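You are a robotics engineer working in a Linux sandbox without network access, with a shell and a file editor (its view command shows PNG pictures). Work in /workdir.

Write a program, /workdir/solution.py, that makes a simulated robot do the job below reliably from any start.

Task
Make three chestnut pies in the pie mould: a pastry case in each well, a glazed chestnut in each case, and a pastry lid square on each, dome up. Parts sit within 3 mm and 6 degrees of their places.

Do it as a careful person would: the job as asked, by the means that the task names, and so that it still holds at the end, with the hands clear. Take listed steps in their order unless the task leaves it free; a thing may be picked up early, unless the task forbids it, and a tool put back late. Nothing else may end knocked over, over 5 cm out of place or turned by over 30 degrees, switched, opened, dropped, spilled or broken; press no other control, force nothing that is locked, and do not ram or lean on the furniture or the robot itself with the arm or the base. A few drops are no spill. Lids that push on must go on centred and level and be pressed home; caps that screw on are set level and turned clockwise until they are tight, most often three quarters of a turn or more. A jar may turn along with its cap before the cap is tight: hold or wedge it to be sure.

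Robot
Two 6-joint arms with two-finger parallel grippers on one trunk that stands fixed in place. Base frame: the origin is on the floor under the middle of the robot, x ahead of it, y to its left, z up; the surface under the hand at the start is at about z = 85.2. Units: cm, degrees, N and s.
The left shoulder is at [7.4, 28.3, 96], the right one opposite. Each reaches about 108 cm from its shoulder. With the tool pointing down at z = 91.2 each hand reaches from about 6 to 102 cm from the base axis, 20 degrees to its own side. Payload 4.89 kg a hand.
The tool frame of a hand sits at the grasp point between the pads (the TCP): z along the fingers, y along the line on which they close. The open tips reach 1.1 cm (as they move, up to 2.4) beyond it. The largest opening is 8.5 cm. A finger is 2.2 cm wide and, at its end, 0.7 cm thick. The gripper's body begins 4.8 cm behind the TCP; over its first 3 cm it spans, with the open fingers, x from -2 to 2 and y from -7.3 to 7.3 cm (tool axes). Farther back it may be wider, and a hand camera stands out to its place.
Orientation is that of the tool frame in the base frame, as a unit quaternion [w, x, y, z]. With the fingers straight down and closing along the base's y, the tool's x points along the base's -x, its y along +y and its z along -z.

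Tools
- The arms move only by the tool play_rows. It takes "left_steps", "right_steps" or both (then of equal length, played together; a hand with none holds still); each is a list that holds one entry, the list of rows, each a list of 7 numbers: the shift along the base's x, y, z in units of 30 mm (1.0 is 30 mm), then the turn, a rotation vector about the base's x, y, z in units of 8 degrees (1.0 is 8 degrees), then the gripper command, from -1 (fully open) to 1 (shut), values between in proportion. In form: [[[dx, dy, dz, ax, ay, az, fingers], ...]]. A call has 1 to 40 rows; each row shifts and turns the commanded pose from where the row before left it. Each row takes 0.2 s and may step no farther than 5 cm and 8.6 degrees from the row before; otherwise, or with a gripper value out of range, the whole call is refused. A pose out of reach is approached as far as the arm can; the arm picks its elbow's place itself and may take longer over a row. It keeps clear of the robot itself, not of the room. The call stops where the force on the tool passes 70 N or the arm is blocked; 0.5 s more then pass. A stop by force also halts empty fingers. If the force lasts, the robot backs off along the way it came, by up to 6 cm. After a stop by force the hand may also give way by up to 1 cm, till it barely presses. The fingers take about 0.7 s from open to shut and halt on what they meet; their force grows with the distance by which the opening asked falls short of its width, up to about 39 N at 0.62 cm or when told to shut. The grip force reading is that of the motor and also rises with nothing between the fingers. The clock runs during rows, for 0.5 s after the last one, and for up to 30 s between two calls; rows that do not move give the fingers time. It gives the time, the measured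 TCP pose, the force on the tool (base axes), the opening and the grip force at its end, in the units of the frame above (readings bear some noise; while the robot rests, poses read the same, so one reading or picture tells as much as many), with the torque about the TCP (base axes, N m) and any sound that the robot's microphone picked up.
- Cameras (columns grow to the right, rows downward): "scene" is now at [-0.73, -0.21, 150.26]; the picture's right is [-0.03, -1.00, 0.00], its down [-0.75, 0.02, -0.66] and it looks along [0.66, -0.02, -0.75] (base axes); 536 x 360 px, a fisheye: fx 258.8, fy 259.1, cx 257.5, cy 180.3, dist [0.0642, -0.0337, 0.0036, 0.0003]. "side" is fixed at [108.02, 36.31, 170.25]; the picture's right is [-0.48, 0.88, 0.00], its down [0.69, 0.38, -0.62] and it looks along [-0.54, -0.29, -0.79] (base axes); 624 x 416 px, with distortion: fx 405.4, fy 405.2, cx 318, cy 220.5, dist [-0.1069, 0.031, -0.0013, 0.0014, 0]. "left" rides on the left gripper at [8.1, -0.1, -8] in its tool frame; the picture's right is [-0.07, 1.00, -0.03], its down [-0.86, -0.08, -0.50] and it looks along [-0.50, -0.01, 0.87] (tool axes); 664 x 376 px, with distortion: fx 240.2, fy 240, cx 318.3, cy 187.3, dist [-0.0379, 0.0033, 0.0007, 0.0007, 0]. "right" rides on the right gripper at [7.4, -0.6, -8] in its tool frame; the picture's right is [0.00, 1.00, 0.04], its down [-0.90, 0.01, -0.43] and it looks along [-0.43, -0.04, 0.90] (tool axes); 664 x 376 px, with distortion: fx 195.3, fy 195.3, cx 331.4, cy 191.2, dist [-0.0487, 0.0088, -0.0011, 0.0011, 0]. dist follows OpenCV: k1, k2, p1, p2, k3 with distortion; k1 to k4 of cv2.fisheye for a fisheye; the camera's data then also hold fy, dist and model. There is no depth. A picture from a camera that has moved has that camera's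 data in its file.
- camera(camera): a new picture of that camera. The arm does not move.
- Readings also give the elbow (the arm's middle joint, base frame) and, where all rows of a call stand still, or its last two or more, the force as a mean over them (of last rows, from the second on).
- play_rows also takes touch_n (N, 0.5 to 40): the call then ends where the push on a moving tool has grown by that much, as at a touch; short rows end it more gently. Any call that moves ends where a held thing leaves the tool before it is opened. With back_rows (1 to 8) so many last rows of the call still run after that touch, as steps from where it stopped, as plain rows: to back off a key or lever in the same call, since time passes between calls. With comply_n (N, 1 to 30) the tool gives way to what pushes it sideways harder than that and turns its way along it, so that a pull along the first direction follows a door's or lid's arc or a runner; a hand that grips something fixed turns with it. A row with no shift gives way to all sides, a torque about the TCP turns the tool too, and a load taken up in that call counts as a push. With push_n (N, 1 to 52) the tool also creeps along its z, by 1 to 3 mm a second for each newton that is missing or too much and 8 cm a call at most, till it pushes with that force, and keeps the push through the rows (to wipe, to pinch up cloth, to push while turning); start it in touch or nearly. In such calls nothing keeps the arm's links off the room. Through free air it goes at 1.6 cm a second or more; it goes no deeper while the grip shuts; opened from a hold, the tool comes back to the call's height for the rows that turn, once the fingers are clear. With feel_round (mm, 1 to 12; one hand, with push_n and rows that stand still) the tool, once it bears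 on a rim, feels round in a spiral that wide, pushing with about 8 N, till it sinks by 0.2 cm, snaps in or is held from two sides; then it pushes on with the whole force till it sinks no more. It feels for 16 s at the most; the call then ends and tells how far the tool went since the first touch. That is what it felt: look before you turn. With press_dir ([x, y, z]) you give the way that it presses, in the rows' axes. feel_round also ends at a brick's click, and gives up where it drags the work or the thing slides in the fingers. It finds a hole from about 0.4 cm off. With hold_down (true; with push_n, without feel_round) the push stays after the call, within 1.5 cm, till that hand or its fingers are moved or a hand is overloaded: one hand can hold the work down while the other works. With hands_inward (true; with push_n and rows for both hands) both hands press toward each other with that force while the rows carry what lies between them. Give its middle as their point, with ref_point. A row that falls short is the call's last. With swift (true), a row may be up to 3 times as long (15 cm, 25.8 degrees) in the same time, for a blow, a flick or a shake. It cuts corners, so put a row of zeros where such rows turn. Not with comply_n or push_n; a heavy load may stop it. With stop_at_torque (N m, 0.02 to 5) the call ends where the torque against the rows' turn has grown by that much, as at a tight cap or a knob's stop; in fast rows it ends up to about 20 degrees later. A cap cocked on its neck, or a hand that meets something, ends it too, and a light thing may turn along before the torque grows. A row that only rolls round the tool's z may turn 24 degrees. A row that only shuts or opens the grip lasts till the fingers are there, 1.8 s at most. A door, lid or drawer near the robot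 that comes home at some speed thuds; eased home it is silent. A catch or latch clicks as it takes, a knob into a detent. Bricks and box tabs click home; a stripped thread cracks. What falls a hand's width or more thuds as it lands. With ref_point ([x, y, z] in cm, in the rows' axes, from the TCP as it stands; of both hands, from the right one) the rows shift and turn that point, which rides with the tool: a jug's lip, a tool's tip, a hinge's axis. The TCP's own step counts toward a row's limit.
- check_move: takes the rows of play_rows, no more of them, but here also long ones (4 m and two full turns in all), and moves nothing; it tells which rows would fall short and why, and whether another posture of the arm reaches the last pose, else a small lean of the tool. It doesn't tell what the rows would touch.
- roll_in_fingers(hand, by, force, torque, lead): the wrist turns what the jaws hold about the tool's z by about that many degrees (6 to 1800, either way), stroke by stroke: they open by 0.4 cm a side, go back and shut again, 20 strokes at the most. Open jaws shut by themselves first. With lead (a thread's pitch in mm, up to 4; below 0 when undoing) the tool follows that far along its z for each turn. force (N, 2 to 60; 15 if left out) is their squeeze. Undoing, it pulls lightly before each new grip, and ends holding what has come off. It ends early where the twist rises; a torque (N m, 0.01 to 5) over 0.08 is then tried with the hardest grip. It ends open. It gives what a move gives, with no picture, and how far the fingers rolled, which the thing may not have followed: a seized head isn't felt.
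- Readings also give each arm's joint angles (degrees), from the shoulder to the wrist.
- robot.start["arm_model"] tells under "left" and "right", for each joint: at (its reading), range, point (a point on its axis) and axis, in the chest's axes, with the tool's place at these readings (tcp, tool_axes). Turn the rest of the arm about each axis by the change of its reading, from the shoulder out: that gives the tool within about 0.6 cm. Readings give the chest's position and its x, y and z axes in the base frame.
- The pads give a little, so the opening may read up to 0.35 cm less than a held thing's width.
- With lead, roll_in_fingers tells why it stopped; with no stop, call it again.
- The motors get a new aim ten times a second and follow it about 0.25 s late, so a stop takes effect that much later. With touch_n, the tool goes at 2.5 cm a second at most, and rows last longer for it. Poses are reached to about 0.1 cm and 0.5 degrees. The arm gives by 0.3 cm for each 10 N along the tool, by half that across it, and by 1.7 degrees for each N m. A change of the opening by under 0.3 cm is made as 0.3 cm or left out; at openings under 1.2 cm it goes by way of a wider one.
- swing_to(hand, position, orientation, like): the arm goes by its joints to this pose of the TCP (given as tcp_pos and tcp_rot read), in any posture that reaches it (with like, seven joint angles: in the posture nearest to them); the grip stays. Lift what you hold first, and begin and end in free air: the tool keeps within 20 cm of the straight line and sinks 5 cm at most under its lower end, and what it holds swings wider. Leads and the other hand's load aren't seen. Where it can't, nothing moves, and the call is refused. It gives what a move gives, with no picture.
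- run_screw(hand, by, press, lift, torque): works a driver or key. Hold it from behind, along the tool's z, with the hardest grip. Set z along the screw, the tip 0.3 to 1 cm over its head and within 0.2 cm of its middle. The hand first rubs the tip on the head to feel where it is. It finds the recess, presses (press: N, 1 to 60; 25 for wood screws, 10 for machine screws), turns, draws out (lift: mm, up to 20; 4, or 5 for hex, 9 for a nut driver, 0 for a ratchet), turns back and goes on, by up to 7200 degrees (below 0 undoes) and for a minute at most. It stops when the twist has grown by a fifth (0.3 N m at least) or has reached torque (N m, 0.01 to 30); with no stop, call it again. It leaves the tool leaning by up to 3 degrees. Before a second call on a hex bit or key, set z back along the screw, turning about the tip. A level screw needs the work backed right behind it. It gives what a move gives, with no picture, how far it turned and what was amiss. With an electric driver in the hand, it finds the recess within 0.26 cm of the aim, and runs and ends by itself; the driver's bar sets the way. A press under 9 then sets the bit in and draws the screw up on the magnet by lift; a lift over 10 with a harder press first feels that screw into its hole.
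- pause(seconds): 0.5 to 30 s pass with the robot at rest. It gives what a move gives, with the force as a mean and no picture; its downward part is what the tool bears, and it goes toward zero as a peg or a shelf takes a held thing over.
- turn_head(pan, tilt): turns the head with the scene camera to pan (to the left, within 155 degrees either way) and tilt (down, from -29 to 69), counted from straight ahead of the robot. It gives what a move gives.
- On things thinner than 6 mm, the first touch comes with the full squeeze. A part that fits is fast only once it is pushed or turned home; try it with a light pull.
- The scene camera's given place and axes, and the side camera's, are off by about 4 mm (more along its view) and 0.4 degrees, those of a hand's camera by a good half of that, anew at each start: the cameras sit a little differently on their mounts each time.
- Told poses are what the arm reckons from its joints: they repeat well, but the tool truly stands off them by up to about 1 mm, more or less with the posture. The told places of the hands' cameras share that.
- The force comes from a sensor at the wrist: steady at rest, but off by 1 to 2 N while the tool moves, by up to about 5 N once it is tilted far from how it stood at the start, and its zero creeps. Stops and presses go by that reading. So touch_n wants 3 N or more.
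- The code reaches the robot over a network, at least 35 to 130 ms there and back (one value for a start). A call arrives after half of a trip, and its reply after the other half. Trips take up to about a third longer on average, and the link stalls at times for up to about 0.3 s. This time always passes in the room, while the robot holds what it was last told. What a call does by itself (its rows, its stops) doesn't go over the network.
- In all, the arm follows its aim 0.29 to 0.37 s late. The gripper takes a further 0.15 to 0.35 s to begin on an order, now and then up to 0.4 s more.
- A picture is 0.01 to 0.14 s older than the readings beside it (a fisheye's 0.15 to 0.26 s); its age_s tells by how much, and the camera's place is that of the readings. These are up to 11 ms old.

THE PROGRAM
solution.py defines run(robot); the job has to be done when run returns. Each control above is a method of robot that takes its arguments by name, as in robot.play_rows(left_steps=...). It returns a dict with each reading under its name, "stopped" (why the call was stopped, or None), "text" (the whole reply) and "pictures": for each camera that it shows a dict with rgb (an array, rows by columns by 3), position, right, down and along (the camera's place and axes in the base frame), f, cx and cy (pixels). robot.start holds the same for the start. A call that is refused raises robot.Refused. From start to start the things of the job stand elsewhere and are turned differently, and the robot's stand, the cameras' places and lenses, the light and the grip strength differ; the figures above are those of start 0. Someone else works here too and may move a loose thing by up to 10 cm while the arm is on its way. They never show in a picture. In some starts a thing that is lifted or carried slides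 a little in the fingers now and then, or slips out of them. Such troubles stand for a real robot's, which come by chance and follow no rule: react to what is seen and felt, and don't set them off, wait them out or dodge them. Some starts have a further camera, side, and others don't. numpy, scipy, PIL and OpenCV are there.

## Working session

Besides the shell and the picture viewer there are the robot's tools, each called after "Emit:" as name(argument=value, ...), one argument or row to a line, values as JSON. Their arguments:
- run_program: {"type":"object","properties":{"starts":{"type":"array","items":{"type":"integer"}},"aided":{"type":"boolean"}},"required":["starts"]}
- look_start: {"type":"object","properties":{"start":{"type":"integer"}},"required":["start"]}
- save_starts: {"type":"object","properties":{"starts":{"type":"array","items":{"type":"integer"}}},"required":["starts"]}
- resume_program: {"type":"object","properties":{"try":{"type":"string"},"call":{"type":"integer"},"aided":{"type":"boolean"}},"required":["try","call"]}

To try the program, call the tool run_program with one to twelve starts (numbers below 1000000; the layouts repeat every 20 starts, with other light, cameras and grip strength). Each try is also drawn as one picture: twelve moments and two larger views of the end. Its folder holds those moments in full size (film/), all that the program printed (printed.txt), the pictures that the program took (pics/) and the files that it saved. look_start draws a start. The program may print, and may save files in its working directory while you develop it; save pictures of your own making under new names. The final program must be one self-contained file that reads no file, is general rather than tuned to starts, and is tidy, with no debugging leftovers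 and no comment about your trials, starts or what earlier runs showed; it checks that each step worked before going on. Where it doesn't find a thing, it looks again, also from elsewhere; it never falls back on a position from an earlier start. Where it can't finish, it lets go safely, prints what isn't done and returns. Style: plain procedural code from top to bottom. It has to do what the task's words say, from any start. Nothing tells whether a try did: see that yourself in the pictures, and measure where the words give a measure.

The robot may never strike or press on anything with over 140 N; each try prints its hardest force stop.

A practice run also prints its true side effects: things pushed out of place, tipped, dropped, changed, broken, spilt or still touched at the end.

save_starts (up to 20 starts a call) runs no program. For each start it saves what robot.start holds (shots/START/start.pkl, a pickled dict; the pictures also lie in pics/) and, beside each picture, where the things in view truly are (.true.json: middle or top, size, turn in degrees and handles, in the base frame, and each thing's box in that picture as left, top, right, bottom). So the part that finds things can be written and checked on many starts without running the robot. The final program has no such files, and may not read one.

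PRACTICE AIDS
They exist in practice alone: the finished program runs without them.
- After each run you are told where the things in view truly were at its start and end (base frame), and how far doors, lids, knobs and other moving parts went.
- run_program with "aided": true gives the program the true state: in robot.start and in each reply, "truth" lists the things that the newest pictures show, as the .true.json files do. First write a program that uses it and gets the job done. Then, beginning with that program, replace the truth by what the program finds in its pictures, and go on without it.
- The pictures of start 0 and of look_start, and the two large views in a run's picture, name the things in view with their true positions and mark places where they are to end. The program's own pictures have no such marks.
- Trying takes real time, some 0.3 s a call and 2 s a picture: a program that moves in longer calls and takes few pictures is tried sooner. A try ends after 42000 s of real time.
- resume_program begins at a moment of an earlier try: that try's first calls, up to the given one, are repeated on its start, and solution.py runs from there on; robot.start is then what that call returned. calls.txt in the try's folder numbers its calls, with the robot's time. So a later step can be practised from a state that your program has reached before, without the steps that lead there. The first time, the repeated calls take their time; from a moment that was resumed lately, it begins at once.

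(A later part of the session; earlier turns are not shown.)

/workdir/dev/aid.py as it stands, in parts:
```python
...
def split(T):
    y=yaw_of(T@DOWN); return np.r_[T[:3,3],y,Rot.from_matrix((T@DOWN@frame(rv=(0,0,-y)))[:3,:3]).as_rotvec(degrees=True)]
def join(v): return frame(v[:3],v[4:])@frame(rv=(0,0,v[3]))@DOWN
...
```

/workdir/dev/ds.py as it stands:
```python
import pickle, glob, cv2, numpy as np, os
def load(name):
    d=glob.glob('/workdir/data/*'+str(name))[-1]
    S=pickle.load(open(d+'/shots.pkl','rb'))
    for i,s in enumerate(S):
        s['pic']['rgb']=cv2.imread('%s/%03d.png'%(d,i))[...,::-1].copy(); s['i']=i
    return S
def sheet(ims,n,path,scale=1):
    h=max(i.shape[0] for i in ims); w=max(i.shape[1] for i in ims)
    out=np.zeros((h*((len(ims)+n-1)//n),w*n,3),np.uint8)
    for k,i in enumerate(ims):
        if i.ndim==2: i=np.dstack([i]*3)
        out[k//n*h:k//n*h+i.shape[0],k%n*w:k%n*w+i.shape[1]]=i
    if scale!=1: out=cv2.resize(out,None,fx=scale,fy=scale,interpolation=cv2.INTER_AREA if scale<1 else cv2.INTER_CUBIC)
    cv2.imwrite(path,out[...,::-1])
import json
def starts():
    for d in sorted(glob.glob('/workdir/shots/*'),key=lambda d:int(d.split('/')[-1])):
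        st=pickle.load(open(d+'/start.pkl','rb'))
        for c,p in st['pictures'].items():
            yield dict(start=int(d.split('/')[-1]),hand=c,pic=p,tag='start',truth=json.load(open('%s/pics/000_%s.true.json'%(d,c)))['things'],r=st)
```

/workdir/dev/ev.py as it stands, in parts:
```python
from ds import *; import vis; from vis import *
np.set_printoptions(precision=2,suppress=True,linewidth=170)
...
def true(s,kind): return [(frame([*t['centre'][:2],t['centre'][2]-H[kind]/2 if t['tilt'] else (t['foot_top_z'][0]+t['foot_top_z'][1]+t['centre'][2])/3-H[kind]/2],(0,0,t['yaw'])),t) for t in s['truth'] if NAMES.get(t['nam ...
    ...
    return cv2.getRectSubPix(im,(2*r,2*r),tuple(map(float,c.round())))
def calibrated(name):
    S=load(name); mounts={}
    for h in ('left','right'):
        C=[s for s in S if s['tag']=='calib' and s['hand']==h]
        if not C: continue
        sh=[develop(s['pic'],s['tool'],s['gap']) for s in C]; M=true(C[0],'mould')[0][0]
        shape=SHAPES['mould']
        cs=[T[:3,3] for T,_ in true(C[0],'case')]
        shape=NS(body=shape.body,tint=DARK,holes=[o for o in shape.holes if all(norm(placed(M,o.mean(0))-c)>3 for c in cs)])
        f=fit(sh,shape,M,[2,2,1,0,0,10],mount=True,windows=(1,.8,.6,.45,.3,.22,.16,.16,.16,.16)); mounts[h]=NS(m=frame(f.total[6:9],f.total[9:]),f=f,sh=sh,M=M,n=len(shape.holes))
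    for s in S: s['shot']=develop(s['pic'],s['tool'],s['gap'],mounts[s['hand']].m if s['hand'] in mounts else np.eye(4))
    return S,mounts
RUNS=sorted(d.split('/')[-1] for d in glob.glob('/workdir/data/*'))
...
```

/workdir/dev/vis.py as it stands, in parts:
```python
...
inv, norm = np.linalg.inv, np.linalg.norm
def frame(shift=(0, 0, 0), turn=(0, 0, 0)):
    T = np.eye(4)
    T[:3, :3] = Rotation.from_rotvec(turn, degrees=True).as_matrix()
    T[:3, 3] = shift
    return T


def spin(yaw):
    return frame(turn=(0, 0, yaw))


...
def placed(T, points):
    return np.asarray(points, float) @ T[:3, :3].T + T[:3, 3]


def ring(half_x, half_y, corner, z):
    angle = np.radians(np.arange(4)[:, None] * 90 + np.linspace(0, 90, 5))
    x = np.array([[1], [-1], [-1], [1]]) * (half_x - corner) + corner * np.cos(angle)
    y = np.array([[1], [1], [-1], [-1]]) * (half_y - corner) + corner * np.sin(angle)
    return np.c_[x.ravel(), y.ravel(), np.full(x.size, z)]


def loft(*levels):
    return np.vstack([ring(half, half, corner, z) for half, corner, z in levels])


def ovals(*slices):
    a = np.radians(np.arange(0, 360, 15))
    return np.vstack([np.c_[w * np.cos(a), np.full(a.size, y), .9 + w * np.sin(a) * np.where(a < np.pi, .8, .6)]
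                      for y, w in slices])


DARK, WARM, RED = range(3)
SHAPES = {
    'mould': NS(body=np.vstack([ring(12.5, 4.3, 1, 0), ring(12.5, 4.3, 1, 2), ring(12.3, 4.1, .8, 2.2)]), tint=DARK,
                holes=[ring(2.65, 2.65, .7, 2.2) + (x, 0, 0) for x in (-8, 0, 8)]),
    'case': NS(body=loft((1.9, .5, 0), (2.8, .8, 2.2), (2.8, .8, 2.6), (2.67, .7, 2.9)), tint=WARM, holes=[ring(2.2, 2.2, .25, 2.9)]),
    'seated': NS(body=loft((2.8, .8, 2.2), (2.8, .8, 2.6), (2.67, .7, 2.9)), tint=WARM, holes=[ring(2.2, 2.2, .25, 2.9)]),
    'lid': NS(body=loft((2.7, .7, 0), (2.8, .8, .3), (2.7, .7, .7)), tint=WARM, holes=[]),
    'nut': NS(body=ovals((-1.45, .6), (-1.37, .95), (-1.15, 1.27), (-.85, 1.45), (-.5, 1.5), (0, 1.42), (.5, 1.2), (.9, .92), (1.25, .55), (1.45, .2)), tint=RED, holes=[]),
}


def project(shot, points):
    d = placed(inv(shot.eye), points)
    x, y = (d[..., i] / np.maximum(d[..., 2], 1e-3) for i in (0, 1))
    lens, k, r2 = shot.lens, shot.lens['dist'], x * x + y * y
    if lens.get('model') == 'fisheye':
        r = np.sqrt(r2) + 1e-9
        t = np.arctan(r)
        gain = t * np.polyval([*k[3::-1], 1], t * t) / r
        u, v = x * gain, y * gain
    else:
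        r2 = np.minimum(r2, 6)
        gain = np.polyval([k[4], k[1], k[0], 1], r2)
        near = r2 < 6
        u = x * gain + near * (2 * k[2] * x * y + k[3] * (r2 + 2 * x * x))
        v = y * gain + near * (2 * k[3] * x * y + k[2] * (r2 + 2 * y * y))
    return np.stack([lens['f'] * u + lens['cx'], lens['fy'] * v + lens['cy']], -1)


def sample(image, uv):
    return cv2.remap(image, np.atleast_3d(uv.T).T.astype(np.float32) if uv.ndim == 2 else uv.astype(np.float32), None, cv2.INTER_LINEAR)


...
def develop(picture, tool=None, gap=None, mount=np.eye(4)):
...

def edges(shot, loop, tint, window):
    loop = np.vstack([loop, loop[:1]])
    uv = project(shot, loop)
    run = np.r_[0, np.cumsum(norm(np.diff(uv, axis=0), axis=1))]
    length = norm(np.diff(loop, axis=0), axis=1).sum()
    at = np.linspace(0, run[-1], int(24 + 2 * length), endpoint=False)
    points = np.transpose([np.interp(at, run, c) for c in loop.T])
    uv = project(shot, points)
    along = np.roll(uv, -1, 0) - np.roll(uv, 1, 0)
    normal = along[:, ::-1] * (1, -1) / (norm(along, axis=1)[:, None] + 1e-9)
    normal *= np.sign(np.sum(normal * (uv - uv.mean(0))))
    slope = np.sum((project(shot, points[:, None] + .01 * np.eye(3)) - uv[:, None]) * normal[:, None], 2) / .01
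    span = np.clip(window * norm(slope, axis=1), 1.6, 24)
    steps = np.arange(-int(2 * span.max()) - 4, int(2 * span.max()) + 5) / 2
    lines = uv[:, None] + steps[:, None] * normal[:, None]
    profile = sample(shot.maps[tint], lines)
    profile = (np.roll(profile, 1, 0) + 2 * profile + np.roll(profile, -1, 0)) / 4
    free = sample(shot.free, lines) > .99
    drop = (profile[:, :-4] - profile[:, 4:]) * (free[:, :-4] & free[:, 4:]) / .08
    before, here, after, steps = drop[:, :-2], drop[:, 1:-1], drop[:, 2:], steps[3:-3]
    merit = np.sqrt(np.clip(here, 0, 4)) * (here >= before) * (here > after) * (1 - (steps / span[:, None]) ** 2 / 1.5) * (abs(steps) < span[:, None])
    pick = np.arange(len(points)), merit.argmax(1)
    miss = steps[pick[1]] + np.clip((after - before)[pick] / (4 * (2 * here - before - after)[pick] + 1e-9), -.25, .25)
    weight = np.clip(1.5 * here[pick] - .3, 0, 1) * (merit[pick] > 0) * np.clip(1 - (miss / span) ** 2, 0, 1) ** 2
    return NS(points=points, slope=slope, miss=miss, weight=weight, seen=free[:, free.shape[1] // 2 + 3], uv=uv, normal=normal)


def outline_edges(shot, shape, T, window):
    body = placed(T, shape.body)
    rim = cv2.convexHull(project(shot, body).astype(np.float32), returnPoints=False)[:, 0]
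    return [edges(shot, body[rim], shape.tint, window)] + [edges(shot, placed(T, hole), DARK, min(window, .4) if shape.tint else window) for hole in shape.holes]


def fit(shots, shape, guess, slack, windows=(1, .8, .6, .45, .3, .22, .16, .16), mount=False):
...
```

View /workdir/v/a.png

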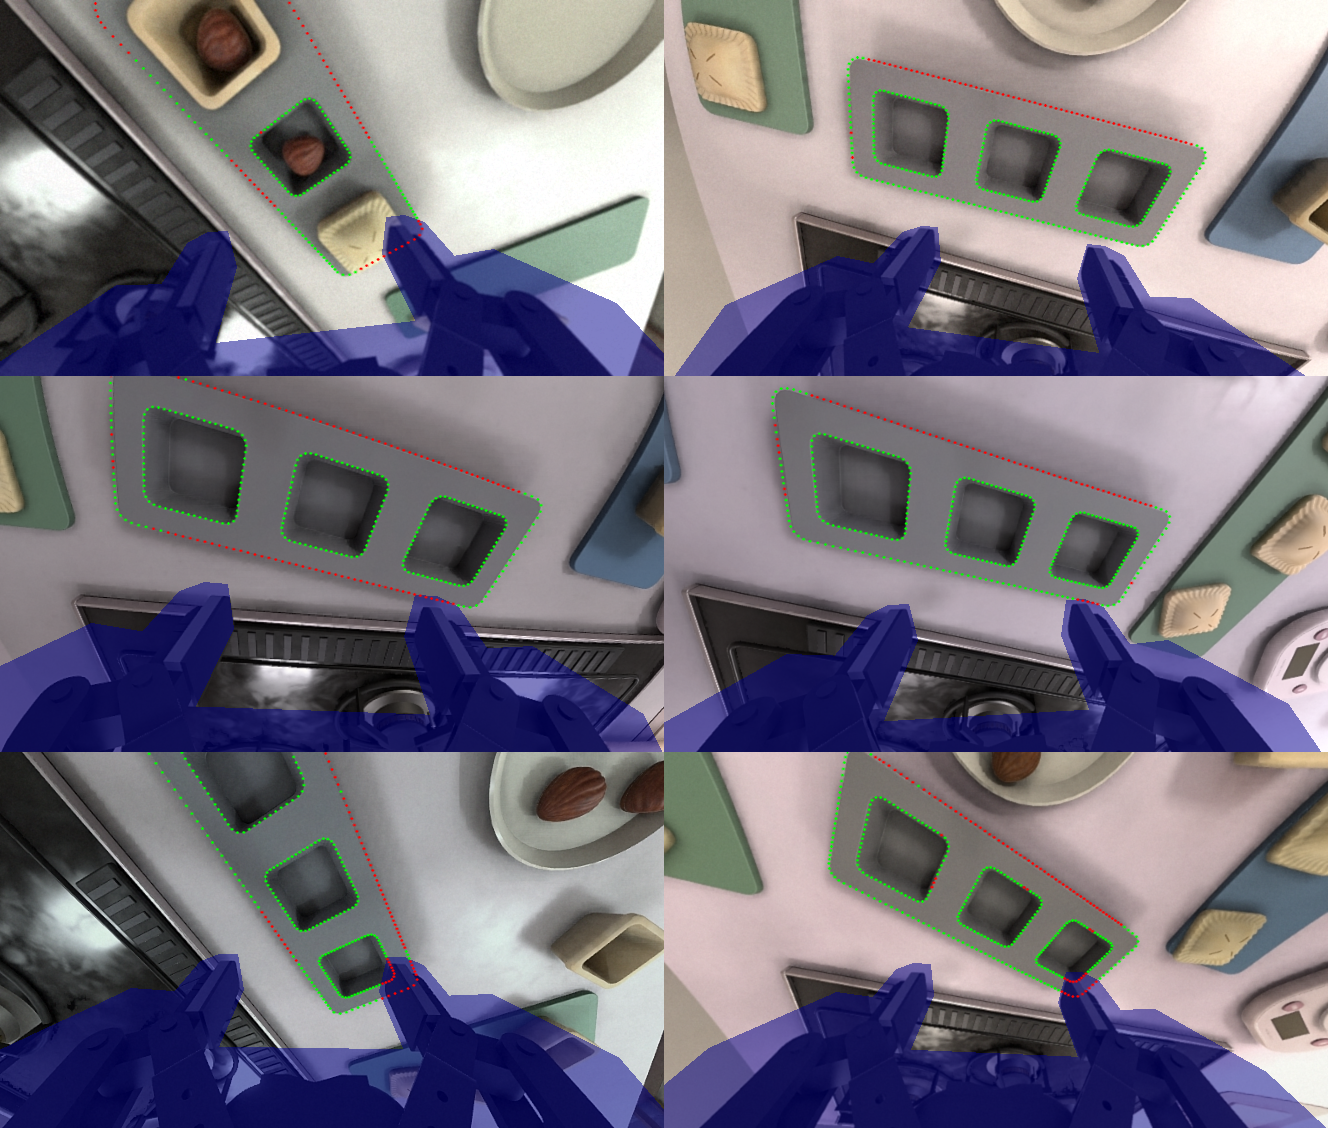

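```bash
cd /workdir/dev; cat > t3.py <<'EOF'
from ev import *
ims=[]
def enh(im):
    im=im.astype(float); lo,hi=np.percentile(im,[2,98]); return np.clip((im-lo)/(hi-lo)*255,0,255).astype(np.uint8)
for n in ('start106','start108','start109'):
    S,m=calibrated(n)
    for tag,kind,k in (('over','case',0),('post','case',1),('post','lid',1)):
        s=[s for s in S if s['tag']==tag and s['kind']==kind][k]
        ims.append(cv2.resize(enh(s['pic']['rgb'][70:250,230:430] if tag=='over' else s['pic']['rgb'][110:290,230:430]),None,fx=2.5,fy=2.5,interpolation=cv2.INTER_CUBIC))
sheet(ims,3,'../v/a.png')
EOF
python t3.py
```

```text
(no output)
```

View /workdir/v/a.png

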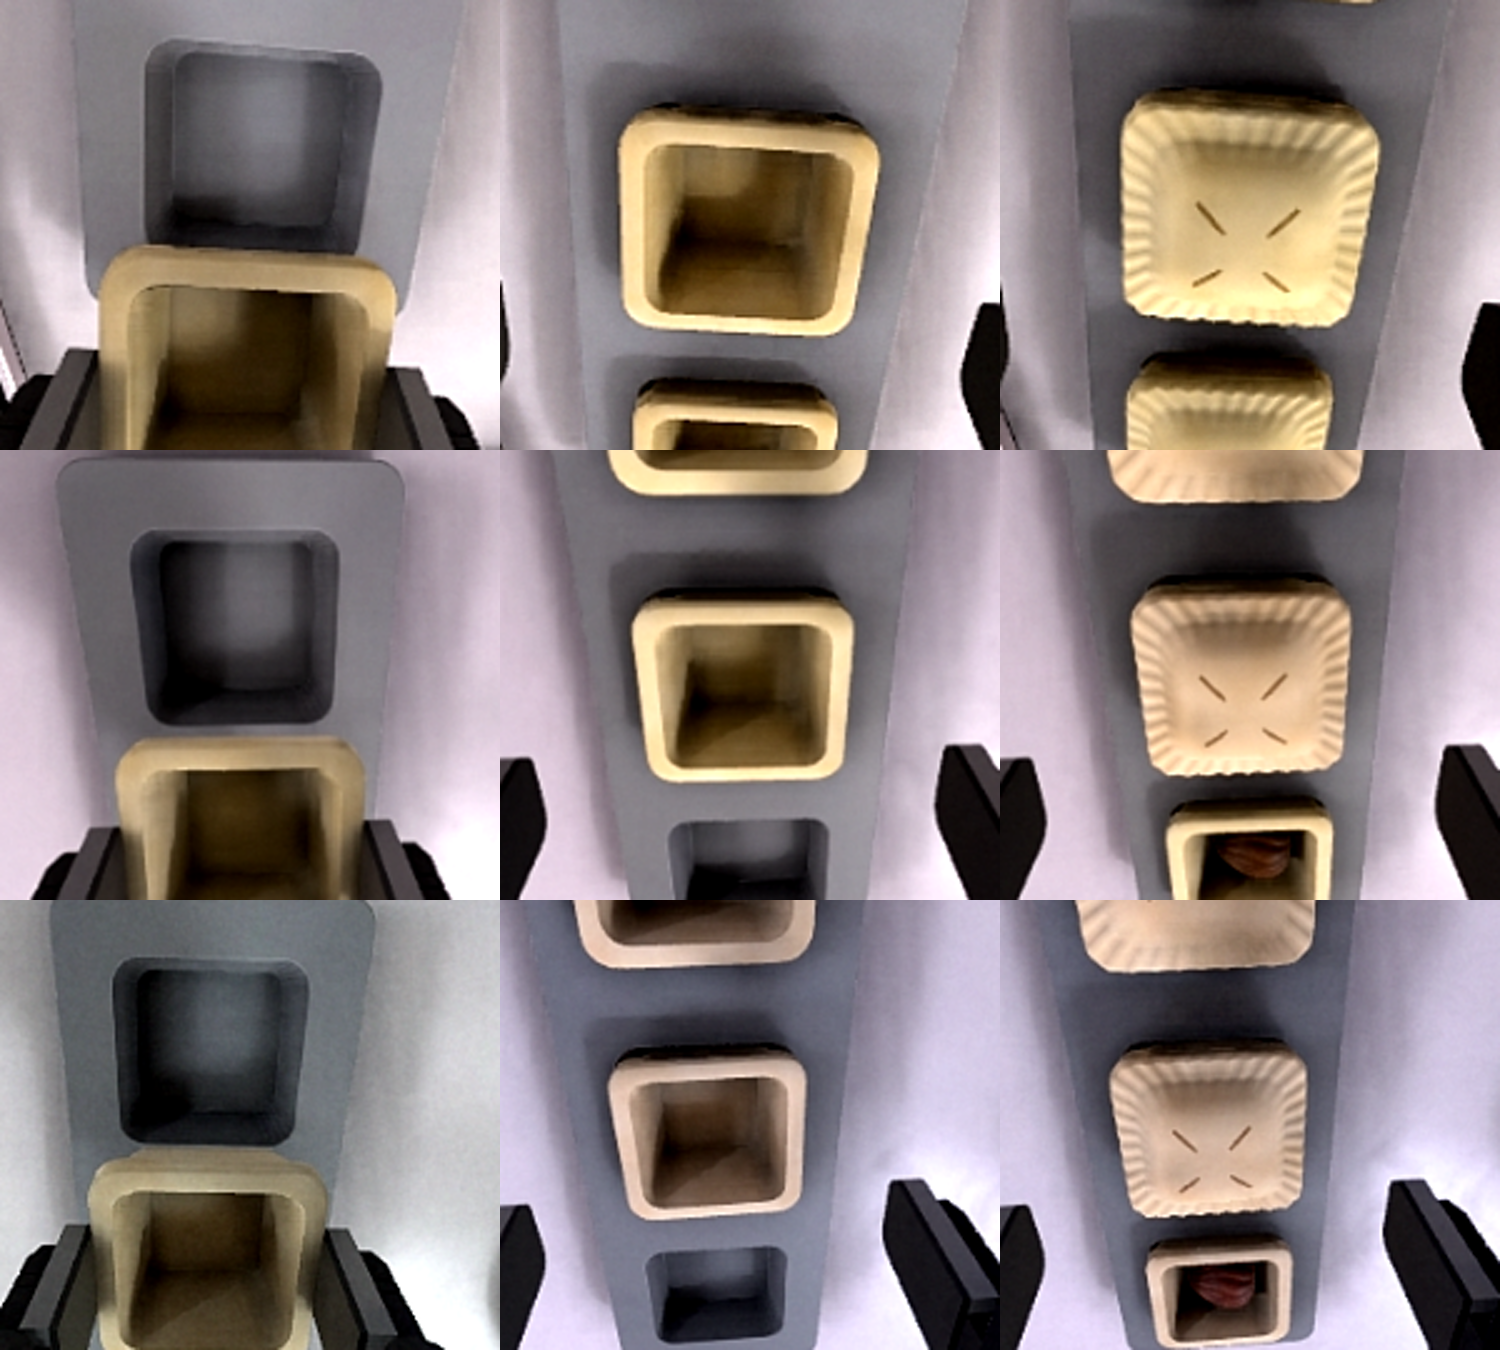

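```bash
cd /workdir/dev; python - <<'EOF'
s=open('vis.py').read()
s=s.replace("DARK, WARM, RED = range(3)","DARK, WARM, RED, CONTRAST = range(4)")
s=s.replace("sample(shot.maps[tint], lines)","sample(shot.maps[tint % 3], lines)")
s=s.replace("    before, here, after, steps =","    drop = abs(drop) if tint == CONTRAST else drop\n    before, here, after, steps =")
s=s.replace("int(24 + 2 * length)","int(min(6 * length, 30 + 1.8 * length))")
s=s.replace("min(window, .4) if shape.tint else window","window")
open('vis.py','w').write(s)
EOF
cat > shp.py <<'EOF'
from vis import *
import json, os
P0=dict(mx=12.4,my=4.2,mr=.9,wh=2.7,wr=.7,pitch=8.,
 c0=1.9,c0r=.5,c1=2.75,c1z=2.3,c2=2.8,c2z=2.65,c3=2.67,cr=.85,ch=2.2,chr=.35,s0=2.45,
 l0=2.72,l1=2.8,l1z=.3,l2=2.7,l2z=.7,lr=.85,sa=.55,sb=1.55,saz=1.76,sbz=1.6,sw=.06,
 nz=.9,nu=.8,nd=.6,ny0=-1.45,ny1=1.45,w0=.6,w1=1.05,w2=1.38,w3=1.5,w4=1.42,w5=1.15,w6=.72,w7=.25)
if os.path.exists('shape.json'): P0.update(json.load(open('shape.json')))
def shapes(p):
    p=NS(**p)
    rim=[(p.c1,p.cr,p.c1z),(p.c2,p.cr,p.c2z),(p.c3,p.cr-.1,2.9)]; mouth=[ring(p.ch,p.ch,p.chr,2.9)]
    slit=[(p.sa,-p.sw,p.saz),(p.sb,-p.sw,p.sbz),(p.sb,p.sw,p.sbz),(p.sa,p.sw,p.saz)]
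    a=np.radians(np.arange(0,360,15)); ys=np.interp([-1.45,-1.33,-1.0,-.55,0,.6,1.12,1.45],[-1.45,1.45],[p.ny0,p.ny1])
    nut=np.vstack([np.c_[w*np.cos(a),np.full(a.size,y),p.nz+w*np.sin(a)*np.where(a<np.pi,p.nu,p.nd)] for y,w in zip(ys,[getattr(p,'w%d'%i) for i in range(8)])])
    return {'mould':NS(body=ring(p.mx,p.my,p.mr,2.2),tint=CONTRAST,holes=[ring(p.wh,p.wh,p.wr,2.2)+(x*p.pitch,0,0) for x in (-1,0,1)]),
     'case':NS(body=loft((p.c0,p.c0r,0),*rim),tint=WARM,holes=mouth),'seated':NS(body=loft((p.s0,.6,1.8),*rim),tint=WARM,holes=mouth),
     'lid':NS(body=loft((p.l0,p.lr,0),(p.l1,p.lr,p.l1z),(p.l2,p.lr-.1,p.l2z)),tint=WARM,holes=[placed(spin(y),slit) for y in (45,135,225,315)]),
     'nut':NS(body=nut,tint=RED,holes=[])}
SHAPES.update(shapes(P0))
EOF
sed -i 's/^from ds import \*; import vis; from vis import \*/from ds import *; import vis; from vis import *; import shp/' ev.py
cat > opt.py <<'EOF'
from ev import *; import json
from scipy.optimize import least_squares
from scipy.sparse import lil_matrix
obs=[]; groups={}; objs={}
for n in RUNS:
    S,m=calibrated(n)
    for s in S:
        if s['tag'] not in ('calib','look','pre','post','check') or s['hand'] not in m: continue
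        sh=s['shot']; g=groups.setdefault((n,s['hand']),len(groups)); M=m[s['hand']].M
        allp=[(k,T) for k in ('case','lid','nut') for T,_ in true(s,k)]
        for kind in H:
            for T,t in true(s,kind):
                d=T[:3,3]-sh.eye[:3,3]
                if t['tilt'] or norm(d)>32 or norm(d[:2])>-d[2]*1.0: continue
                inm=(abs(placed(inv(M),T[:3,3])[:2])<(12,4)).all(); shape=SHAPES[kind]
                if kind=='mould': shape=NS(body=shape.body,tint=shape.tint,holes=shape.holes)
                elif inm:
                    if kind!='lid' and any(k=='lid' and norm((Q-T)[:2,3])<2 for k,Q in allp): continue
                    if kind!='case' and (s['tag']!='check' or norm(d[:2])>6): continue
                    if kind=='case': shape=SHAPES['seated']
                f=fit([sh],shape,T,[.3,.3,.3,0,0,1],windows=(.5,.4,.3,.25,.25))
                if f.seen<.7: continue
                o=objs.setdefault((n,kind,tuple(t['centre'])),len(objs)); loops=[]
                for j,e in enumerate(f.found[0]):
                    if kind=='mould' and j and any(k!='nut' and norm((Q[:3,3]-e.points.mean(0))[:2])<3 for k,Q in allp): continue
                    ok=e.weight>.25
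                    if ok.sum()>3: loops.append((j,(e.uv+e.normal*e.miss[:,None])[ok][::2],norm(e.slope,axis=1)[ok][::2]))
                if loops: obs.append(NS(shot=NS(eye=sh.eye,lens={k:v for k,v in sh.lens.items() if k!='rgb'}),g=g,o=o,kind='seated' if shape is SHAPES['seated'] else kind,T=T,loops=loops))
print(len(obs),len(objs))
keys=[k for k in shp.P0]; x0=np.r_[[shp.P0[k] for k in keys],np.zeros(6*len(groups)+4*len(objs))]; nk=len(keys); ng=6*len(groups)
own={'mould':lambda k:k[0]=='m' or k in('wh','wr','pitch'),'case':lambda k:k[0]=='c','seated':lambda k:k[0]=='c' or k=='s0','lid':lambda k:k[0] in 'ls' and k!='s0','nut':lambda k:k[0]=='n' or k[0]=='w' and k[1].isdigit()}
def res(x,split=False):
    SH=shp.shapes(dict(zip(keys,x))); Ms=[frame(v[:3],v[3:]) for v in x[nk:nk+ng].reshape(-1,6)]; Os=[frame(v[:3],(0,0,v[3])) for v in x[nk+ng:].reshape(-1,4)]; out=[]
    for o in obs:
        sh=NS(eye=o.shot.eye@Ms[o.g],lens=o.shot.lens); r=[]; T=o.T@Os[o.o]
        for j,q,sc in o.loops:
            uv=project(sh,placed(T,SH[o.kind].holes[j-1] if j else SH[o.kind].body))
            uv=uv[cv2.convexHull(uv.astype(np.float32),returnPoints=False)[:,0]]; t=np.roll(uv,-1,0)-uv; nn=t[:,::-1]*(1,-1)/(norm(t,axis=1)[:,None]+1e-12)
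            nn*=np.sign(np.sum(nn*(uv-uv.mean(0)))); r.append((q@nn.T-(uv*nn).sum(1)).max(1)/sc)
        out.append(np.concatenate(r))
    if split: return out
    r=np.concatenate(out)/.05; r=np.sign(r)*np.sqrt(np.log1p(r*r))*.3
    return np.r_[r,(x-x0)/np.r_[[.1]*nk,[.3,.3,.3,.3,.3,.3]*len(groups),[.03,.03,.03,.3]*len(objs)]]
R=res(x0,True); N=sum(map(len,R)); A=lil_matrix((N+len(x0),len(x0)),dtype=np.int8); i=0
for o,r in zip(obs,R):
    A[i:i+len(r),[j for j,k in enumerate(keys) if own[o.kind](k)]+list(range(nk+6*o.g,nk+6*o.g+6))+list(range(nk+ng+4*o.o,nk+ng+4*o.o+4))]=1; i+=len(r)
for j in range(len(x0)): A[N+j,j]=1
x=least_squares(lambda y:res(y-10),x0+10,jac_sparsity=A,diff_step=2e-4,max_nfev=9,x_scale='jac').x-10
print(' '.join('%s=%.2f'%kv for kv in zip(keys,x))); json.dump(dict(zip(keys,map(float,x))),open('shape.json','w'))
R=res(x,True)
for k in own: r=np.concatenate([r for o,r in zip(obs,R) if o.kind==k]); print(k,len(r),'mad %.3f'%np.median(abs(r)),'p90 %.3f'%np.percentile(abs(r),90))
for g,i in groups.items(): print(g,x[nk+6*i:nk+6*i+6])
EOF
time python opt.py; python ev.py; python opt.py; python ev.py
```

```text
609 132
mx=12.47 my=4.29 mr=0.84 wh=2.69 wr=0.77 pitch=8.18 c0=2.06 c0r=0.53 c1=2.87 c1z=2.25 c2=2.89 c2z=2.77 c3=2.79 cr=0.95 ch=2.24 chr=0.55 s0=2.59 l0=2.80 l1=2.93 l1z=0.32 l2=2.89 l2z=0.63 lr=0.97 sa=0.56 sb=1.59 saz=1.80 sbz=1.61 sw=0.10 nz=0.80 nu=0.86 nd=0.73 ny0=-1.34 ny1=1.39 w0=0.59 w1=1.02 w2=1.34 w3=1.47 w4=1.41 w5=1.15 w6=0.75 w7=0.27
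mould 9425 mad 0.024 p90 0.089
case 3050 mad 0.024 p90 0.068
seated 10737 mad 0.021 p90 0.056
lid 5928 mad 0.021 p90 0.054
nut 4266 mad 0.025 p90 0.070
('018_start101', 'left') [ 0.03 -0.19  0.32  0.01 -0.04  0.06]
('018_start101', 'right') [-0.1  -0.08 -0.01 -0.23  0.16  0.03]
('018_start104', 'left') [ 0.02 -0.05 -0.13 -0.11 -0.04 -0.11]
('018_start106', 'left') [ 0.05 -0.07  0.01 -0.02 -0.15 -0.02]
('018_start108', 'left') [ 0.06 -0.02 -0.05 -0.01 -0.1  -0.07]
('018_start109', 'right') [ 0.02 -0.08  0.    0.04 -0.02 -0.1 ]
('018_start109', 'left') [ 0.1  -0.11  0.06  0.02 -0.11 -0.35]
('018_start119', 'right') [ 0.05 -0.14  0.16  0.03 -0.12  0.28]
018_start101 left 3 mould err [-0.03  0.01  0.34] -0.1 mount [ 0.06  0.3  -0.06 -0.16  0.12  0.02] 0.46 0.92
018_start101 right 1 mould err [-0.03 -0.    0.04] -0.1 mount [-0.05 -0.09 -0.05 -0.26  0.21  0.09] 0.52 0.76
018_start104 left 3 mould err [ 0.02 -0.04 -0.05] -0.2 mount [-0.04  0.25  0.09 -0.05  0.31 -0.04] 0.53 0.94
018_start106 left 3 mould err [0.01 0.05 0.06] 0.2 mount [-0.29 -0.05 -0.04  0.09  0.19  0.03] 0.25 0.95
018_start108 left 3 mould err [-0.04 -0.12  0.  ] 0.1 mount [-0.15  0.23  0.09 -0.22  0.19  0.06] 0.32 0.96
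018_start109 left 2 mould err [-0.01 -0.07  0.16] -0.7 mount [-0.06  0.1   0.07 -0.02 -0.   -0.02] 0.54 0.94
018_start109 right 3 mould err [ 0.03 -0.01  0.11] -0.5 mount [-0.11 -0.01  0.   -0.31  0.31  0.09] 0.38 0.95
018_start119 right 3 mould err [0.05 0.03 0.02] 0.7 mount [ 0.17 -0.08 -0.05 -0.08  0.12  0.02] 0.60 0.93
607 132
mx=12.47 my=4.29 mr=0.81 wh=2.70 wr=0.78 pitch=8.19 c0=2.08 c0r=0.57 c1=2.88 c1z=2.28 c2=2.89 c2z=2.79 c3=2.79 cr=0.96 ch=2.24 chr=0.59 s0=2.64 l0=2.81 l1=2.94 l1z=0.32 l2=2.90 l2z=0.62 lr=1.00 sa=0.59 sb=1.56 saz=1.80 sbz=1.61 sw=0.10 nz=0.79 nu=0.87 nd=0.75 ny0=-1.34 ny1=1.38 w0=0.59 w1=1.01 w2=1.34 w3=1.46 w4=1.41 w5=1.16 w6=0.77 w7=0.29
mould 9907 mad 0.025 p90 0.086
case 3150 mad 0.024 p90 0.069
seated 11079 mad 0.021 p90 0.060
lid 6099 mad 0.021 p90 0.055
nut 4250 mad 0.025 p90 0.068
('018_start101', 'left') [ 0.04 -0.06  0.33  0.17 -0.09  0.02]
('018_start101', 'right') [-0.02 -0.05  0.03 -0.08  0.05 -0.04]
('018_start104', 'left') [ 0.06 -0.01 -0.08 -0.08 -0.13 -0.12]
('018_start106', 'left') [ 0.06 -0.06  0.04 -0.05 -0.18  0.  ]
('018_start108', 'left') [ 0.06  0.01 -0.01  0.03 -0.09 -0.04]
('018_start109', 'right') [ 0.05 -0.01  0.06  0.11 -0.09 -0.11]
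('018_start109', 'left') [ 0.05 -0.06  0.09  0.08 -0.01 -0.28]
('018_start119', 'right') [ 0.01  0.02  0.03  0.16 -0.07  0.18]
018_start101 left 3 mould err [-0.03  0.01  0.32] -0.1 mount [ 0.06  0.29 -0.05 -0.17  0.12  0.02] 0.46 0.93
018_start101 right 1 mould err [-0.02 -0.    0.02] -0.1 mount [-0.03 -0.09 -0.05 -0.23  0.16  0.08] 0.51 0.77
018_start104 left 3 mould err [ 0.02 -0.04 -0.05] -0.2 mount [-0.04  0.26  0.08 -0.04  0.31 -0.04] 0.52 0.95
018_start106 left 3 mould err [0.01 0.05 0.05] 0.2 mount [-0.29 -0.05 -0.05  0.1   0.19  0.03] 0.25 0.95
018_start108 left 3 mould err [-0.04 -0.12 -0.  ] 0.1 mount [-0.15  0.23  0.09 -0.21  0.19  0.05] 0.32 0.95
018_start109 left 2 mould err [-0.02 -0.07  0.15] -0.7 mount [-0.06  0.1   0.07 -0.03 -0.01 -0.02] 0.54 0.94
018_start109 right 3 mould err [ 0.03 -0.01  0.1 ] -0.5 mount [-0.11 -0.01  0.   -0.3   0.31  0.08] 0.38 0.95
018_start119 right 3 mould err [0.05 0.03 0.01] 0.6 mount [ 0.17 -0.08 -0.05 -0.08  0.11  0.03] 0.60 0.93
real	0m44.424s
user	0m45.552s
sys	0m0.852s
```

```bash
cd /workdir/dev; mkdir -p old; cp vis.py ev.py opt.py shp.py shape.json old/; python - <<'EOF'
s=open('vis.py').read()
a=s.index("def ovals"); b=s.index("def project")
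s=s[:a]+'''def ovals(*slices):
    a = np.radians(np.arange(0, 360, 15))
    rise = np.sin(a) * np.where(a < np.pi, .87, .72)
    return np.vstack([np.c_[w * np.cos(a), np.full(a.size, y), np.maximum(0, .79 + w * rise)] for y, w in slices])


DARK, WARM, RED, CONTRAST = range(4)
PITCH, MOULD_TOP = 8.2, 2.2
RIM = (2.88, .96, 2.28), (2.89, .96, 2.79), (2.79, .86, 2.9)
MOUTH = ring(2.24, 2.24, .59, 2.9), DARK
SLIT = (.59, -.1, 1.8), (1.56, -.1, 1.61), (1.56, .1, 1.61), (.59, .1, 1.8)
SHAPES = {
    'mould': [(ring(12.48, 4.29, .8, MOULD_TOP), CONTRAST)],
    'well': [(ring(2.7, 2.7, .78, MOULD_TOP), DARK)],
    'case': [(loft((2.08, .57, 0), *RIM), WARM), MOUTH],
    'seated': [(loft((2.64, .6, 1.8), *RIM), WARM), MOUTH],
    'lid': [(loft((2.81, 1, 0), (2.94, 1, .32), (2.9, .9, .62)), WARM)]
           + [(placed(spin(yaw), SLIT), DARK) for yaw in (45, 135, 225, 315)],
    'nut': [(ovals((-1.34, .59), (-1.23, 1.01), (-.92, 1.34), (-.5, 1.46), (.02, 1.41), (.58, 1.16), (1.07, .77), (1.38, .29)), RED)],
}


def moved(T, shape):
    return [(placed(T, points), tint) for points, tint in shape]


'''+s[b:]
s=s.replace("""def edges(shot, loop, tint, window):
    loop = np.vstack([loop, loop[:1]])
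""","""def edges(shot, body, tint, window):
    rim = cv2.convexHull(project(shot, body).astype(np.float32), returnPoints=False)[:, 0]
    loop = body[np.r_[rim, rim[0]]]
""")
s=s.replace("""    return cv2.remap(image, np.atleast_3d(uv.T).T.astype(np.float32) if uv.ndim == 2 else uv.astype(np.float32), None, cv2.INTER_LINEAR)""","""    return cv2.remap(image, uv.astype(np.float32), None, cv2.INTER_LINEAR)""")
a=s.index("def outline_edges")
s=s[:a]+'''WIDE, NARROW = (1, .8, .6, .45, .3, .22, .16, .16), (.45, .3, .22, .16, .16)


def fit(shots, shape, guess, slack, windows=WIDE, mount=False):
    slack = np.r_[slack, [.3, .3, .3, .25, .25, .25] if mount else []] + 1e-4
    total, T = np.zeros(len(slack)), guess
    eyes = [shot.eye for shot in shots]
    for window in windows:
        H, g = np.diag(slack ** -2.0), -total / slack ** 2
        tally = np.zeros((len(shape), 3)); found=[]
        for shot in shots:
            found.append([])
            for i, (body, tint) in enumerate(moved(T, shape)):
                e = edges(shot, body, tint, window); found[-1].append(e)
                J = np.hstack([sign * np.c_[e.slope @ F[:3, :3], np.radians(np.cross(e.points - F[:3, 3], e.slope) @ F[:3, :3])]
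                               for sign, F in [(1, T), (-1, shot.eye)][:1 + mount]])
                weight = e.weight / (12 * window) ** 2
                H += J.T @ (J * weight[:, None])
                g += J.T @ (e.miss * weight)
                tally[i] += e.weight[e.seen].sum(), e.seen.sum(), len(e.seen)
        total += np.linalg.solve(H, g)
        T = guess @ frame(total[:3], total[3:6])
        if mount:
            for shot, eye in zip(shots, eyes):
                shot.eye = eye @ frame(total[6:9], total[9:])
    outer, inner = tally[0], tally[1:].sum(0)
    return NS(T=T, outer=outer[0] / max(1, outer[1]), inner=inner[0] / max(1, inner[1]), seen=outer[1] / outer[2], total=total, found=found)


CELL = .25


def top_view(shot, middle, radius, z):
    steps = np.arange(-radius, radius + CELL / 2, CELL)
    grid = np.stack(np.broadcast_arrays(middle[0] + steps, middle[1] + steps[:, None], z), -1)
    uv = project(shot, grid)
    free = sample(shot.free, uv)
    return grid, [sample(m, uv) * free for m in shot.maps], free


def peaks(score, floor, apart, most):
    score, found = score.copy(), []
    while len(found) < most and score.max() > floor:
        row, column = np.unravel_index(score.argmax(), score.shape)
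        found.append((row, column))
        cv2.circle(score, (int(column), int(row)), round(apart / CELL), float(floor), -1)
    return found


def band_mean(image, inner, outer):
    steps = np.arange(-round(outer / CELL), round(outer / CELL) + 1) * CELL
    distance = np.hypot(steps, steps[:, None])
    kernel = ((distance >= inner) & (distance <= outer)).astype(np.float32)
    return cv2.filter2D(image, -1, kernel / kernel.sum())


def detect(shot, kind, middle, radius, table):
    close = shot.eye[2, 3] < table + 32
    tint, level, size = (RED, .2, 1.4) if kind == 'nut' else (WARM, .13, 3)
    grid, maps, free = top_view(shot, middle, radius + 6, table + (2.2 if kind == 'case' else 1.3))
    mask = np.clip((maps[tint] - level) / .08 + .5, 0, 1)
    score = band_mean(mask, 0, .85 * size) - band_mean(mask, 1.2 * size, 1.7 * size)
    score[norm(grid[..., :2] - middle[:2], axis=2) > radius] = 0
    found = []
    for cell in peaks(score, .35, .7 * size, 30):
        base = frame([*grid[cell][:2], table + .5])
        slack = [2, 2, .5, 5, 5, 40] if close else [2, 2, 0, 0, 0, 40]
        if kind == 'nut':
            slack[2:5] = 0, 0, 0
        tries = [fit([shot], SHAPES[kind], base @ spin(yaw), slack) for yaw in (range(0, 360, 60) if kind == 'nut' else (0, 30, 60))]
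        found.append(max(tries, key=lambda f: f.outer + f.inner))
        found[-1].blob = score[cell]
    return found


def detect_mould(shot, shape, middle, radius, table):
    grid, maps, free = top_view(shot, middle, radius + 13, table + MOULD_TOP)
    spot = np.maximum(*[gain * (band_mean(m, 0, 2.2) - band_mean(m, 3.3, 4) - np.sqrt(abs(band_mean(m * m, 3.3, 4) - band_mean(m, 3.3, 4) ** 2)))
                        for m, gain in ((maps[DARK], 1), (maps[WARM], 2))])
    yaws = np.arange(0, 180, 4)
    rows = []
    for yaw in yaws:
        dx, dy = spin(yaw)[:2, 0] * PITCH / CELL
        rows.append(np.min([cv2.warpAffine(spot, np.array([[1, 0, k * dx], [0, 1, k * dy]]), spot.shape[::-1], borderValue=-1) for k in (-1, 0, 1)], 0))
    rows = np.array(rows)
    out=[]
    for cell in peaks(rows.max(0), -.2, 2, 6):
        out.append(fit([shot], shape, frame([*grid[cell][:2], table]) @ spin(yaws[rows[:, cell[0], cell[1]].argmax()]), [2, 2, 1, 0, 0, 10])); out[-1].blob=rows.max(0)[cell]
    return out
'''
open('vis.py','w').write(s)
s=open('ev.py').read()
s=s.replace("; import shp","")
a=s.index("def calibrated"); 
s=s[:a]+'''def mshape(s,M,skip=None):
    shape=list(SHAPES['mould'])
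    for i in range(3):
        W=frame((PITCH*(i-1),0,0)); add=moved(W,SHAPES['well'])
        for k in ('case','lid'):
            for T,_ in true(s,k):
                d=(inv(M@W)@T)[:3,3]
                if norm(d[:2])<1 and d[2]<3.6 and (k=='lid' or d[2]<1): add=moved(inv(M)@T,SHAPES['seated' if k=='case' else k])
        if i!=skip: shape+=add
    return shape
def calibrated(name):
    S=load(name); mounts={}
    for h in ('left','right'):
        C=[s for s in S if s['tag']=='calib' and s['hand']==h]
        if not C: continue
        sh=[develop(s['pic'],s['tool'],s['gap']) for s in C]; M=true(C[0],'mould')[0][0]
        f=fit(sh,mshape(C[0],M),M,[2,2,1,0,0,10],mount=True); dz=M[2,3]-f.T[2,3]
        mounts[h]=NS(m=frame(f.total[6:9],f.total[9:])@frame(-dz*(inv(sh[0].eye)@C[0]['tool'])[:3,2]),f=f,sh=sh,M=M,Mv=frame((0,0,dz))@f.T)
    for s in S: s['shot']=develop(s['pic'],s['tool'],s['gap'],mounts[s['hand']].m if s['hand'] in mounts else np.eye(4))
    return S,mounts
RUNS=sorted(d.split('/')[-1] for d in glob.glob('/workdir/data/018*'))
'''
open('ev.py','w').write(s)
EOF
cat > t4.py <<'EOF'
from ev import *; import time, collections
R=collections.defaultdict(list); t0=time.time()
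for s in starts():
    if s['hand']!='scene': continue
    sh=develop(s['pic']); M=true(s,'mould')
    if not M: print(s['start'],'no mould'); continue
    M=M[0][0]; F=detect_mould(sh,mshape(s,M),np.array([60,10]),50,85.2)
    good=[f for f in F if norm((f.T-M)[:2,3])<3]; bad=[f for f in F if norm((f.T-M)[:2,3])>=3]
    b=max(bad,key=lambda f:f.outer+f.inner); g=good[0] if good else None
    line='%3d '%s['start']+('mould #%d %.2f o%.2f i%.2f e%s'%([f is g for f in F].index(True),g.blob,g.outer,g.inner,(g.T-M)[:3,3].round(1)) if g else 'MISS')+' bad %.2f %.2f %.2f'%(b.blob,b.outer,b.inner)
    for kind in ('case','lid','nut'):
        D=detect(sh,kind,M[:2,3],52,M[2,3])
        for f in D:
            d,k=min((norm((f.T-T)[:2,3]),k) for k in ('case','lid','nut') for T,_ in true(s,k)); f.k=k if d<(1.5 if k==kind else 3.5) else 'none'
            R[kind,f.k].append((f.blob,f.outer,f.inner))
        line+=' %s %d/%d'%(kind,sum(any(norm((f.T-T)[:2,3])<1.5 for f in D) for T,_ in true(s,kind)),len(D))
    print(line)
for k,v in sorted(R.items()): print(k,len(v),*np.percentile(v,[0,10,50,90,100],axis=0).T)
print(time.time()-t0)
EOF
python t4.py
```

```text
  0 mould #0 0.45 o0.94 i0.91 e[ 0.  -0.1  0.2] bad 0.09 0.25 0.39 case 3/30 lid 3/30 nut 3/17
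  1 mould #0 0.48 o0.68 i0.91 e[0.5 0.6 0.1] bad 0.12 0.45 0.37 case 3/30 lid 3/30 nut 3/12
  2 mould #0 0.45 o0.89 i0.88 e[-0.4  0.3 -0. ] bad 0.14 0.45 0.32 case 3/30 lid 3/30 nut 3/10
  3 mould #0 0.47 o0.87 i0.90 e[ 1.1  0.1 -0.7] bad 0.12 0.41 0.35 case 3/30 lid 3/30 nut 3/12
  4 mould #0 0.48 o0.96 i0.94 e[ 1.2  0.4 -0.6] bad 0.05 0.39 0.48 case 3/30 lid 3/30 nut 3/14
  5 mould #0 0.37 o0.93 i0.93 e[0.3 0.1 0.2] bad 0.11 0.40 0.51 case 3/30 lid 3/30 nut 3/24
  6 mould #0 0.44 o0.95 i0.90 e[ 0.1  0.8 -0.4] bad 0.03 0.40 0.35 case 2/30 lid 3/30 nut 3/10
  7 mould #0 0.40 o0.92 i0.96 e[-0.1  0.   0.3] bad 0.16 0.39 0.43 case 3/30 lid 3/30 nut 3/16
  8 mould #0 0.49 o0.96 i0.91 e[0.7 0.  0.3] bad 0.09 0.42 0.41 case 3/30 lid 2/30 nut 3/14
  9 mould #0 0.50 o0.97 i0.93 e[-0.4  0.6  0.4] bad 0.06 0.46 0.53 case 3/30 lid 3/30 nut 3/11
 10 mould #0 0.46 o0.96 i0.92 e[ 1.7  0.3 -0. ] bad 0.06 0.27 0.32 case 3/30 lid 0/30 nut 2/11
 11 mould #0 0.37 o0.90 i0.93 e[0.1 0.2 0.1] bad 0.17 0.57 0.50 case 3/30 lid 3/30 nut 3/11
 12 mould #0 0.45 o0.96 i0.89 e[ 0.5  0.4 -0.2] bad 0.19 0.69 0.27 case 3/30 lid 3/30 nut 3/7
 13 mould #0 0.46 o0.87 i0.91 e[ 0.9 -0.3  0. ] bad 0.05 0.51 0.50 case 3/30 lid 3/30 nut 3/5
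 14 mould #0 0.42 o0.89 i0.95 e[-0.   0.1  0.3] bad 0.04 0.49 0.50 case 3/30 lid 3/30 nut 3/12
 15 mould #0 0.43 o0.94 i0.94 e[ 0.9  0.8 -0.3] bad 0.30 0.66 0.48 case 3/30 lid 3/30 nut 3/15
 16 mould #0 0.46 o0.89 i0.95 e[ 0.2  0.3 -0.3] bad 0.11 0.40 0.39 case 3/30 lid 3/30 nut 3/22
 17 mould #0 0.46 o0.88 i0.89 e[-0.5  0.1 -0.5] bad 0.24 0.60 0.66 case 3/30 lid 3/30 nut 3/15
 18 mould #0 0.41 o0.84 i0.90 e[-0.4  0.9 -0.3] bad 0.05 0.21 0.51 case 3/30 lid 2/30 nut 3/9
 19 mould #0 0.33 o0.64 i0.91 e[ 1.2 -0.   0. ] bad 0.15 0.57 0.32 case 3/30 lid 3/30 nut 3/7
 20 mould #0 0.54 o0.90 i0.92 e[ 0.2  0.1 -0.6] bad 0.11 0.43 0.33 case 3/30 lid 3/30 nut 3/11
 21 mould #0 0.48 o0.84 i0.95 e[0.5 0.5 0.1] bad 0.07 0.32 0.46 case 3/30 lid 3/30 nut 3/16
 26 mould #0 0.41 o0.95 i0.94 e[0.7 0.6 0.2] bad 0.06 0.41 0.22 case 1/30 lid 3/30 nut 3/9
 39 mould #0 0.42 o0.63 i0.87 e[ 0.7  0.1 -0.1] bad 0.12 0.58 0.29 case 3/30 lid 3/30 nut 3/12
 59 mould #0 0.46 o0.73 i0.92 e[-0.8  0.9 -0.7] bad 0.17 0.57 0.22 case 2/30 lid 1/30 nut 2/11
119 mould #0 0.47 o0.66 i0.94 e[1.4 0.  0.3] bad 0.08 0.54 0.49 case 2/30 lid 1/30 nut 3/12
('case', 'case') 120 [0.44 0.51 0.71 0.98 0.99] [0.21 0.28 0.5  0.72 0.89] [0.17 0.34 0.56 0.78 0.93]
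('case', 'lid') 249 [0.41 0.44 0.49 0.99 1.  ] [0.04 0.16 0.29 0.69 0.94] [0.   0.06 0.2  0.38 0.59]
('case', 'none') 388 [0.38 0.45 0.51 0.62 1.  ] [0.02 0.1  0.23 0.39 0.86] [0.   0.12 0.3  0.49 0.76]
('case', 'nut') 23 [0.41 0.42 0.47 0.54 0.55] [0.   0.01 0.06 0.21 0.33] [0.21 0.3  0.4  0.51 0.62]
('lid', 'case') 216 [0.4  0.45 0.59 0.97 0.99] [0.01 0.17 0.42 0.77 0.93] [0.02 0.12 0.24 0.36 0.45]
('lid', 'lid') 114 [0.41 0.47 0.93 1.   1.  ] [0.11 0.23 0.81 0.95 0.98] [0.   0.05 0.19 0.33 0.4 ]
('lid', 'none') 425 [0.39 0.45 0.49 0.61 1.  ] [0.01 0.17 0.3  0.48 0.96] [0.   0.04 0.2  0.32 0.44]
('lid', 'nut') 25 [0.42 0.43 0.47 0.53 0.57] [0.   0.01 0.07 0.36 0.46] [0.18 0.22 0.26 0.35 0.46]
('nut', 'case') 1 [0.36 0.36 0.36 0.36 0.36] [0.59 0.59 0.59 0.59 0.59] [0. 0. 0. 0. 0.]
('nut', 'none') 64 [0.35 0.36 0.41 0.62 0.99] [0.19 0.3  0.42 0.61 0.82] [0. 0. 0. 0. 0.]
('nut', 'nut') 260 [0.35 0.36 0.42 0.95 1.  ] [0.4  0.46 0.62 0.84 0.91] [0. 0. 0. 0. 0.]
69.18369889259338
```

```bash
cd /workdir/dev; cat > t5.py <<'EOF'
from ev import *
ims=[]
for s in starts():
    if s['hand']!='scene' or s['start'] not in (3,5,6,7,8,10,12,16,18,26,59,119): continue
    sh=develop(s['pic']); M=true(s,'mould')[0][0]
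    g,m,fr=top_view(sh,M[:2,3],52,M[2,3]+2)
    im=sample(s['pic']['rgb'],project(sh,g)).astype(float)
    a=np.clip((m[WARM]-.13)/.08+.5,0,1)[...,None]*.6; im=im*(1-a)+a*(255,255,0)
    a=np.clip((m[RED]-.2)/.08+.5,0,1)[...,None]*.9; im=im*(1-a)+a*(255,0,0)
    ims.append(im.astype(np.uint8)[::-1])
sheet(ims,4,'../v/a.png',.9)
EOF
python t5.py
```

```text
(no output)
```

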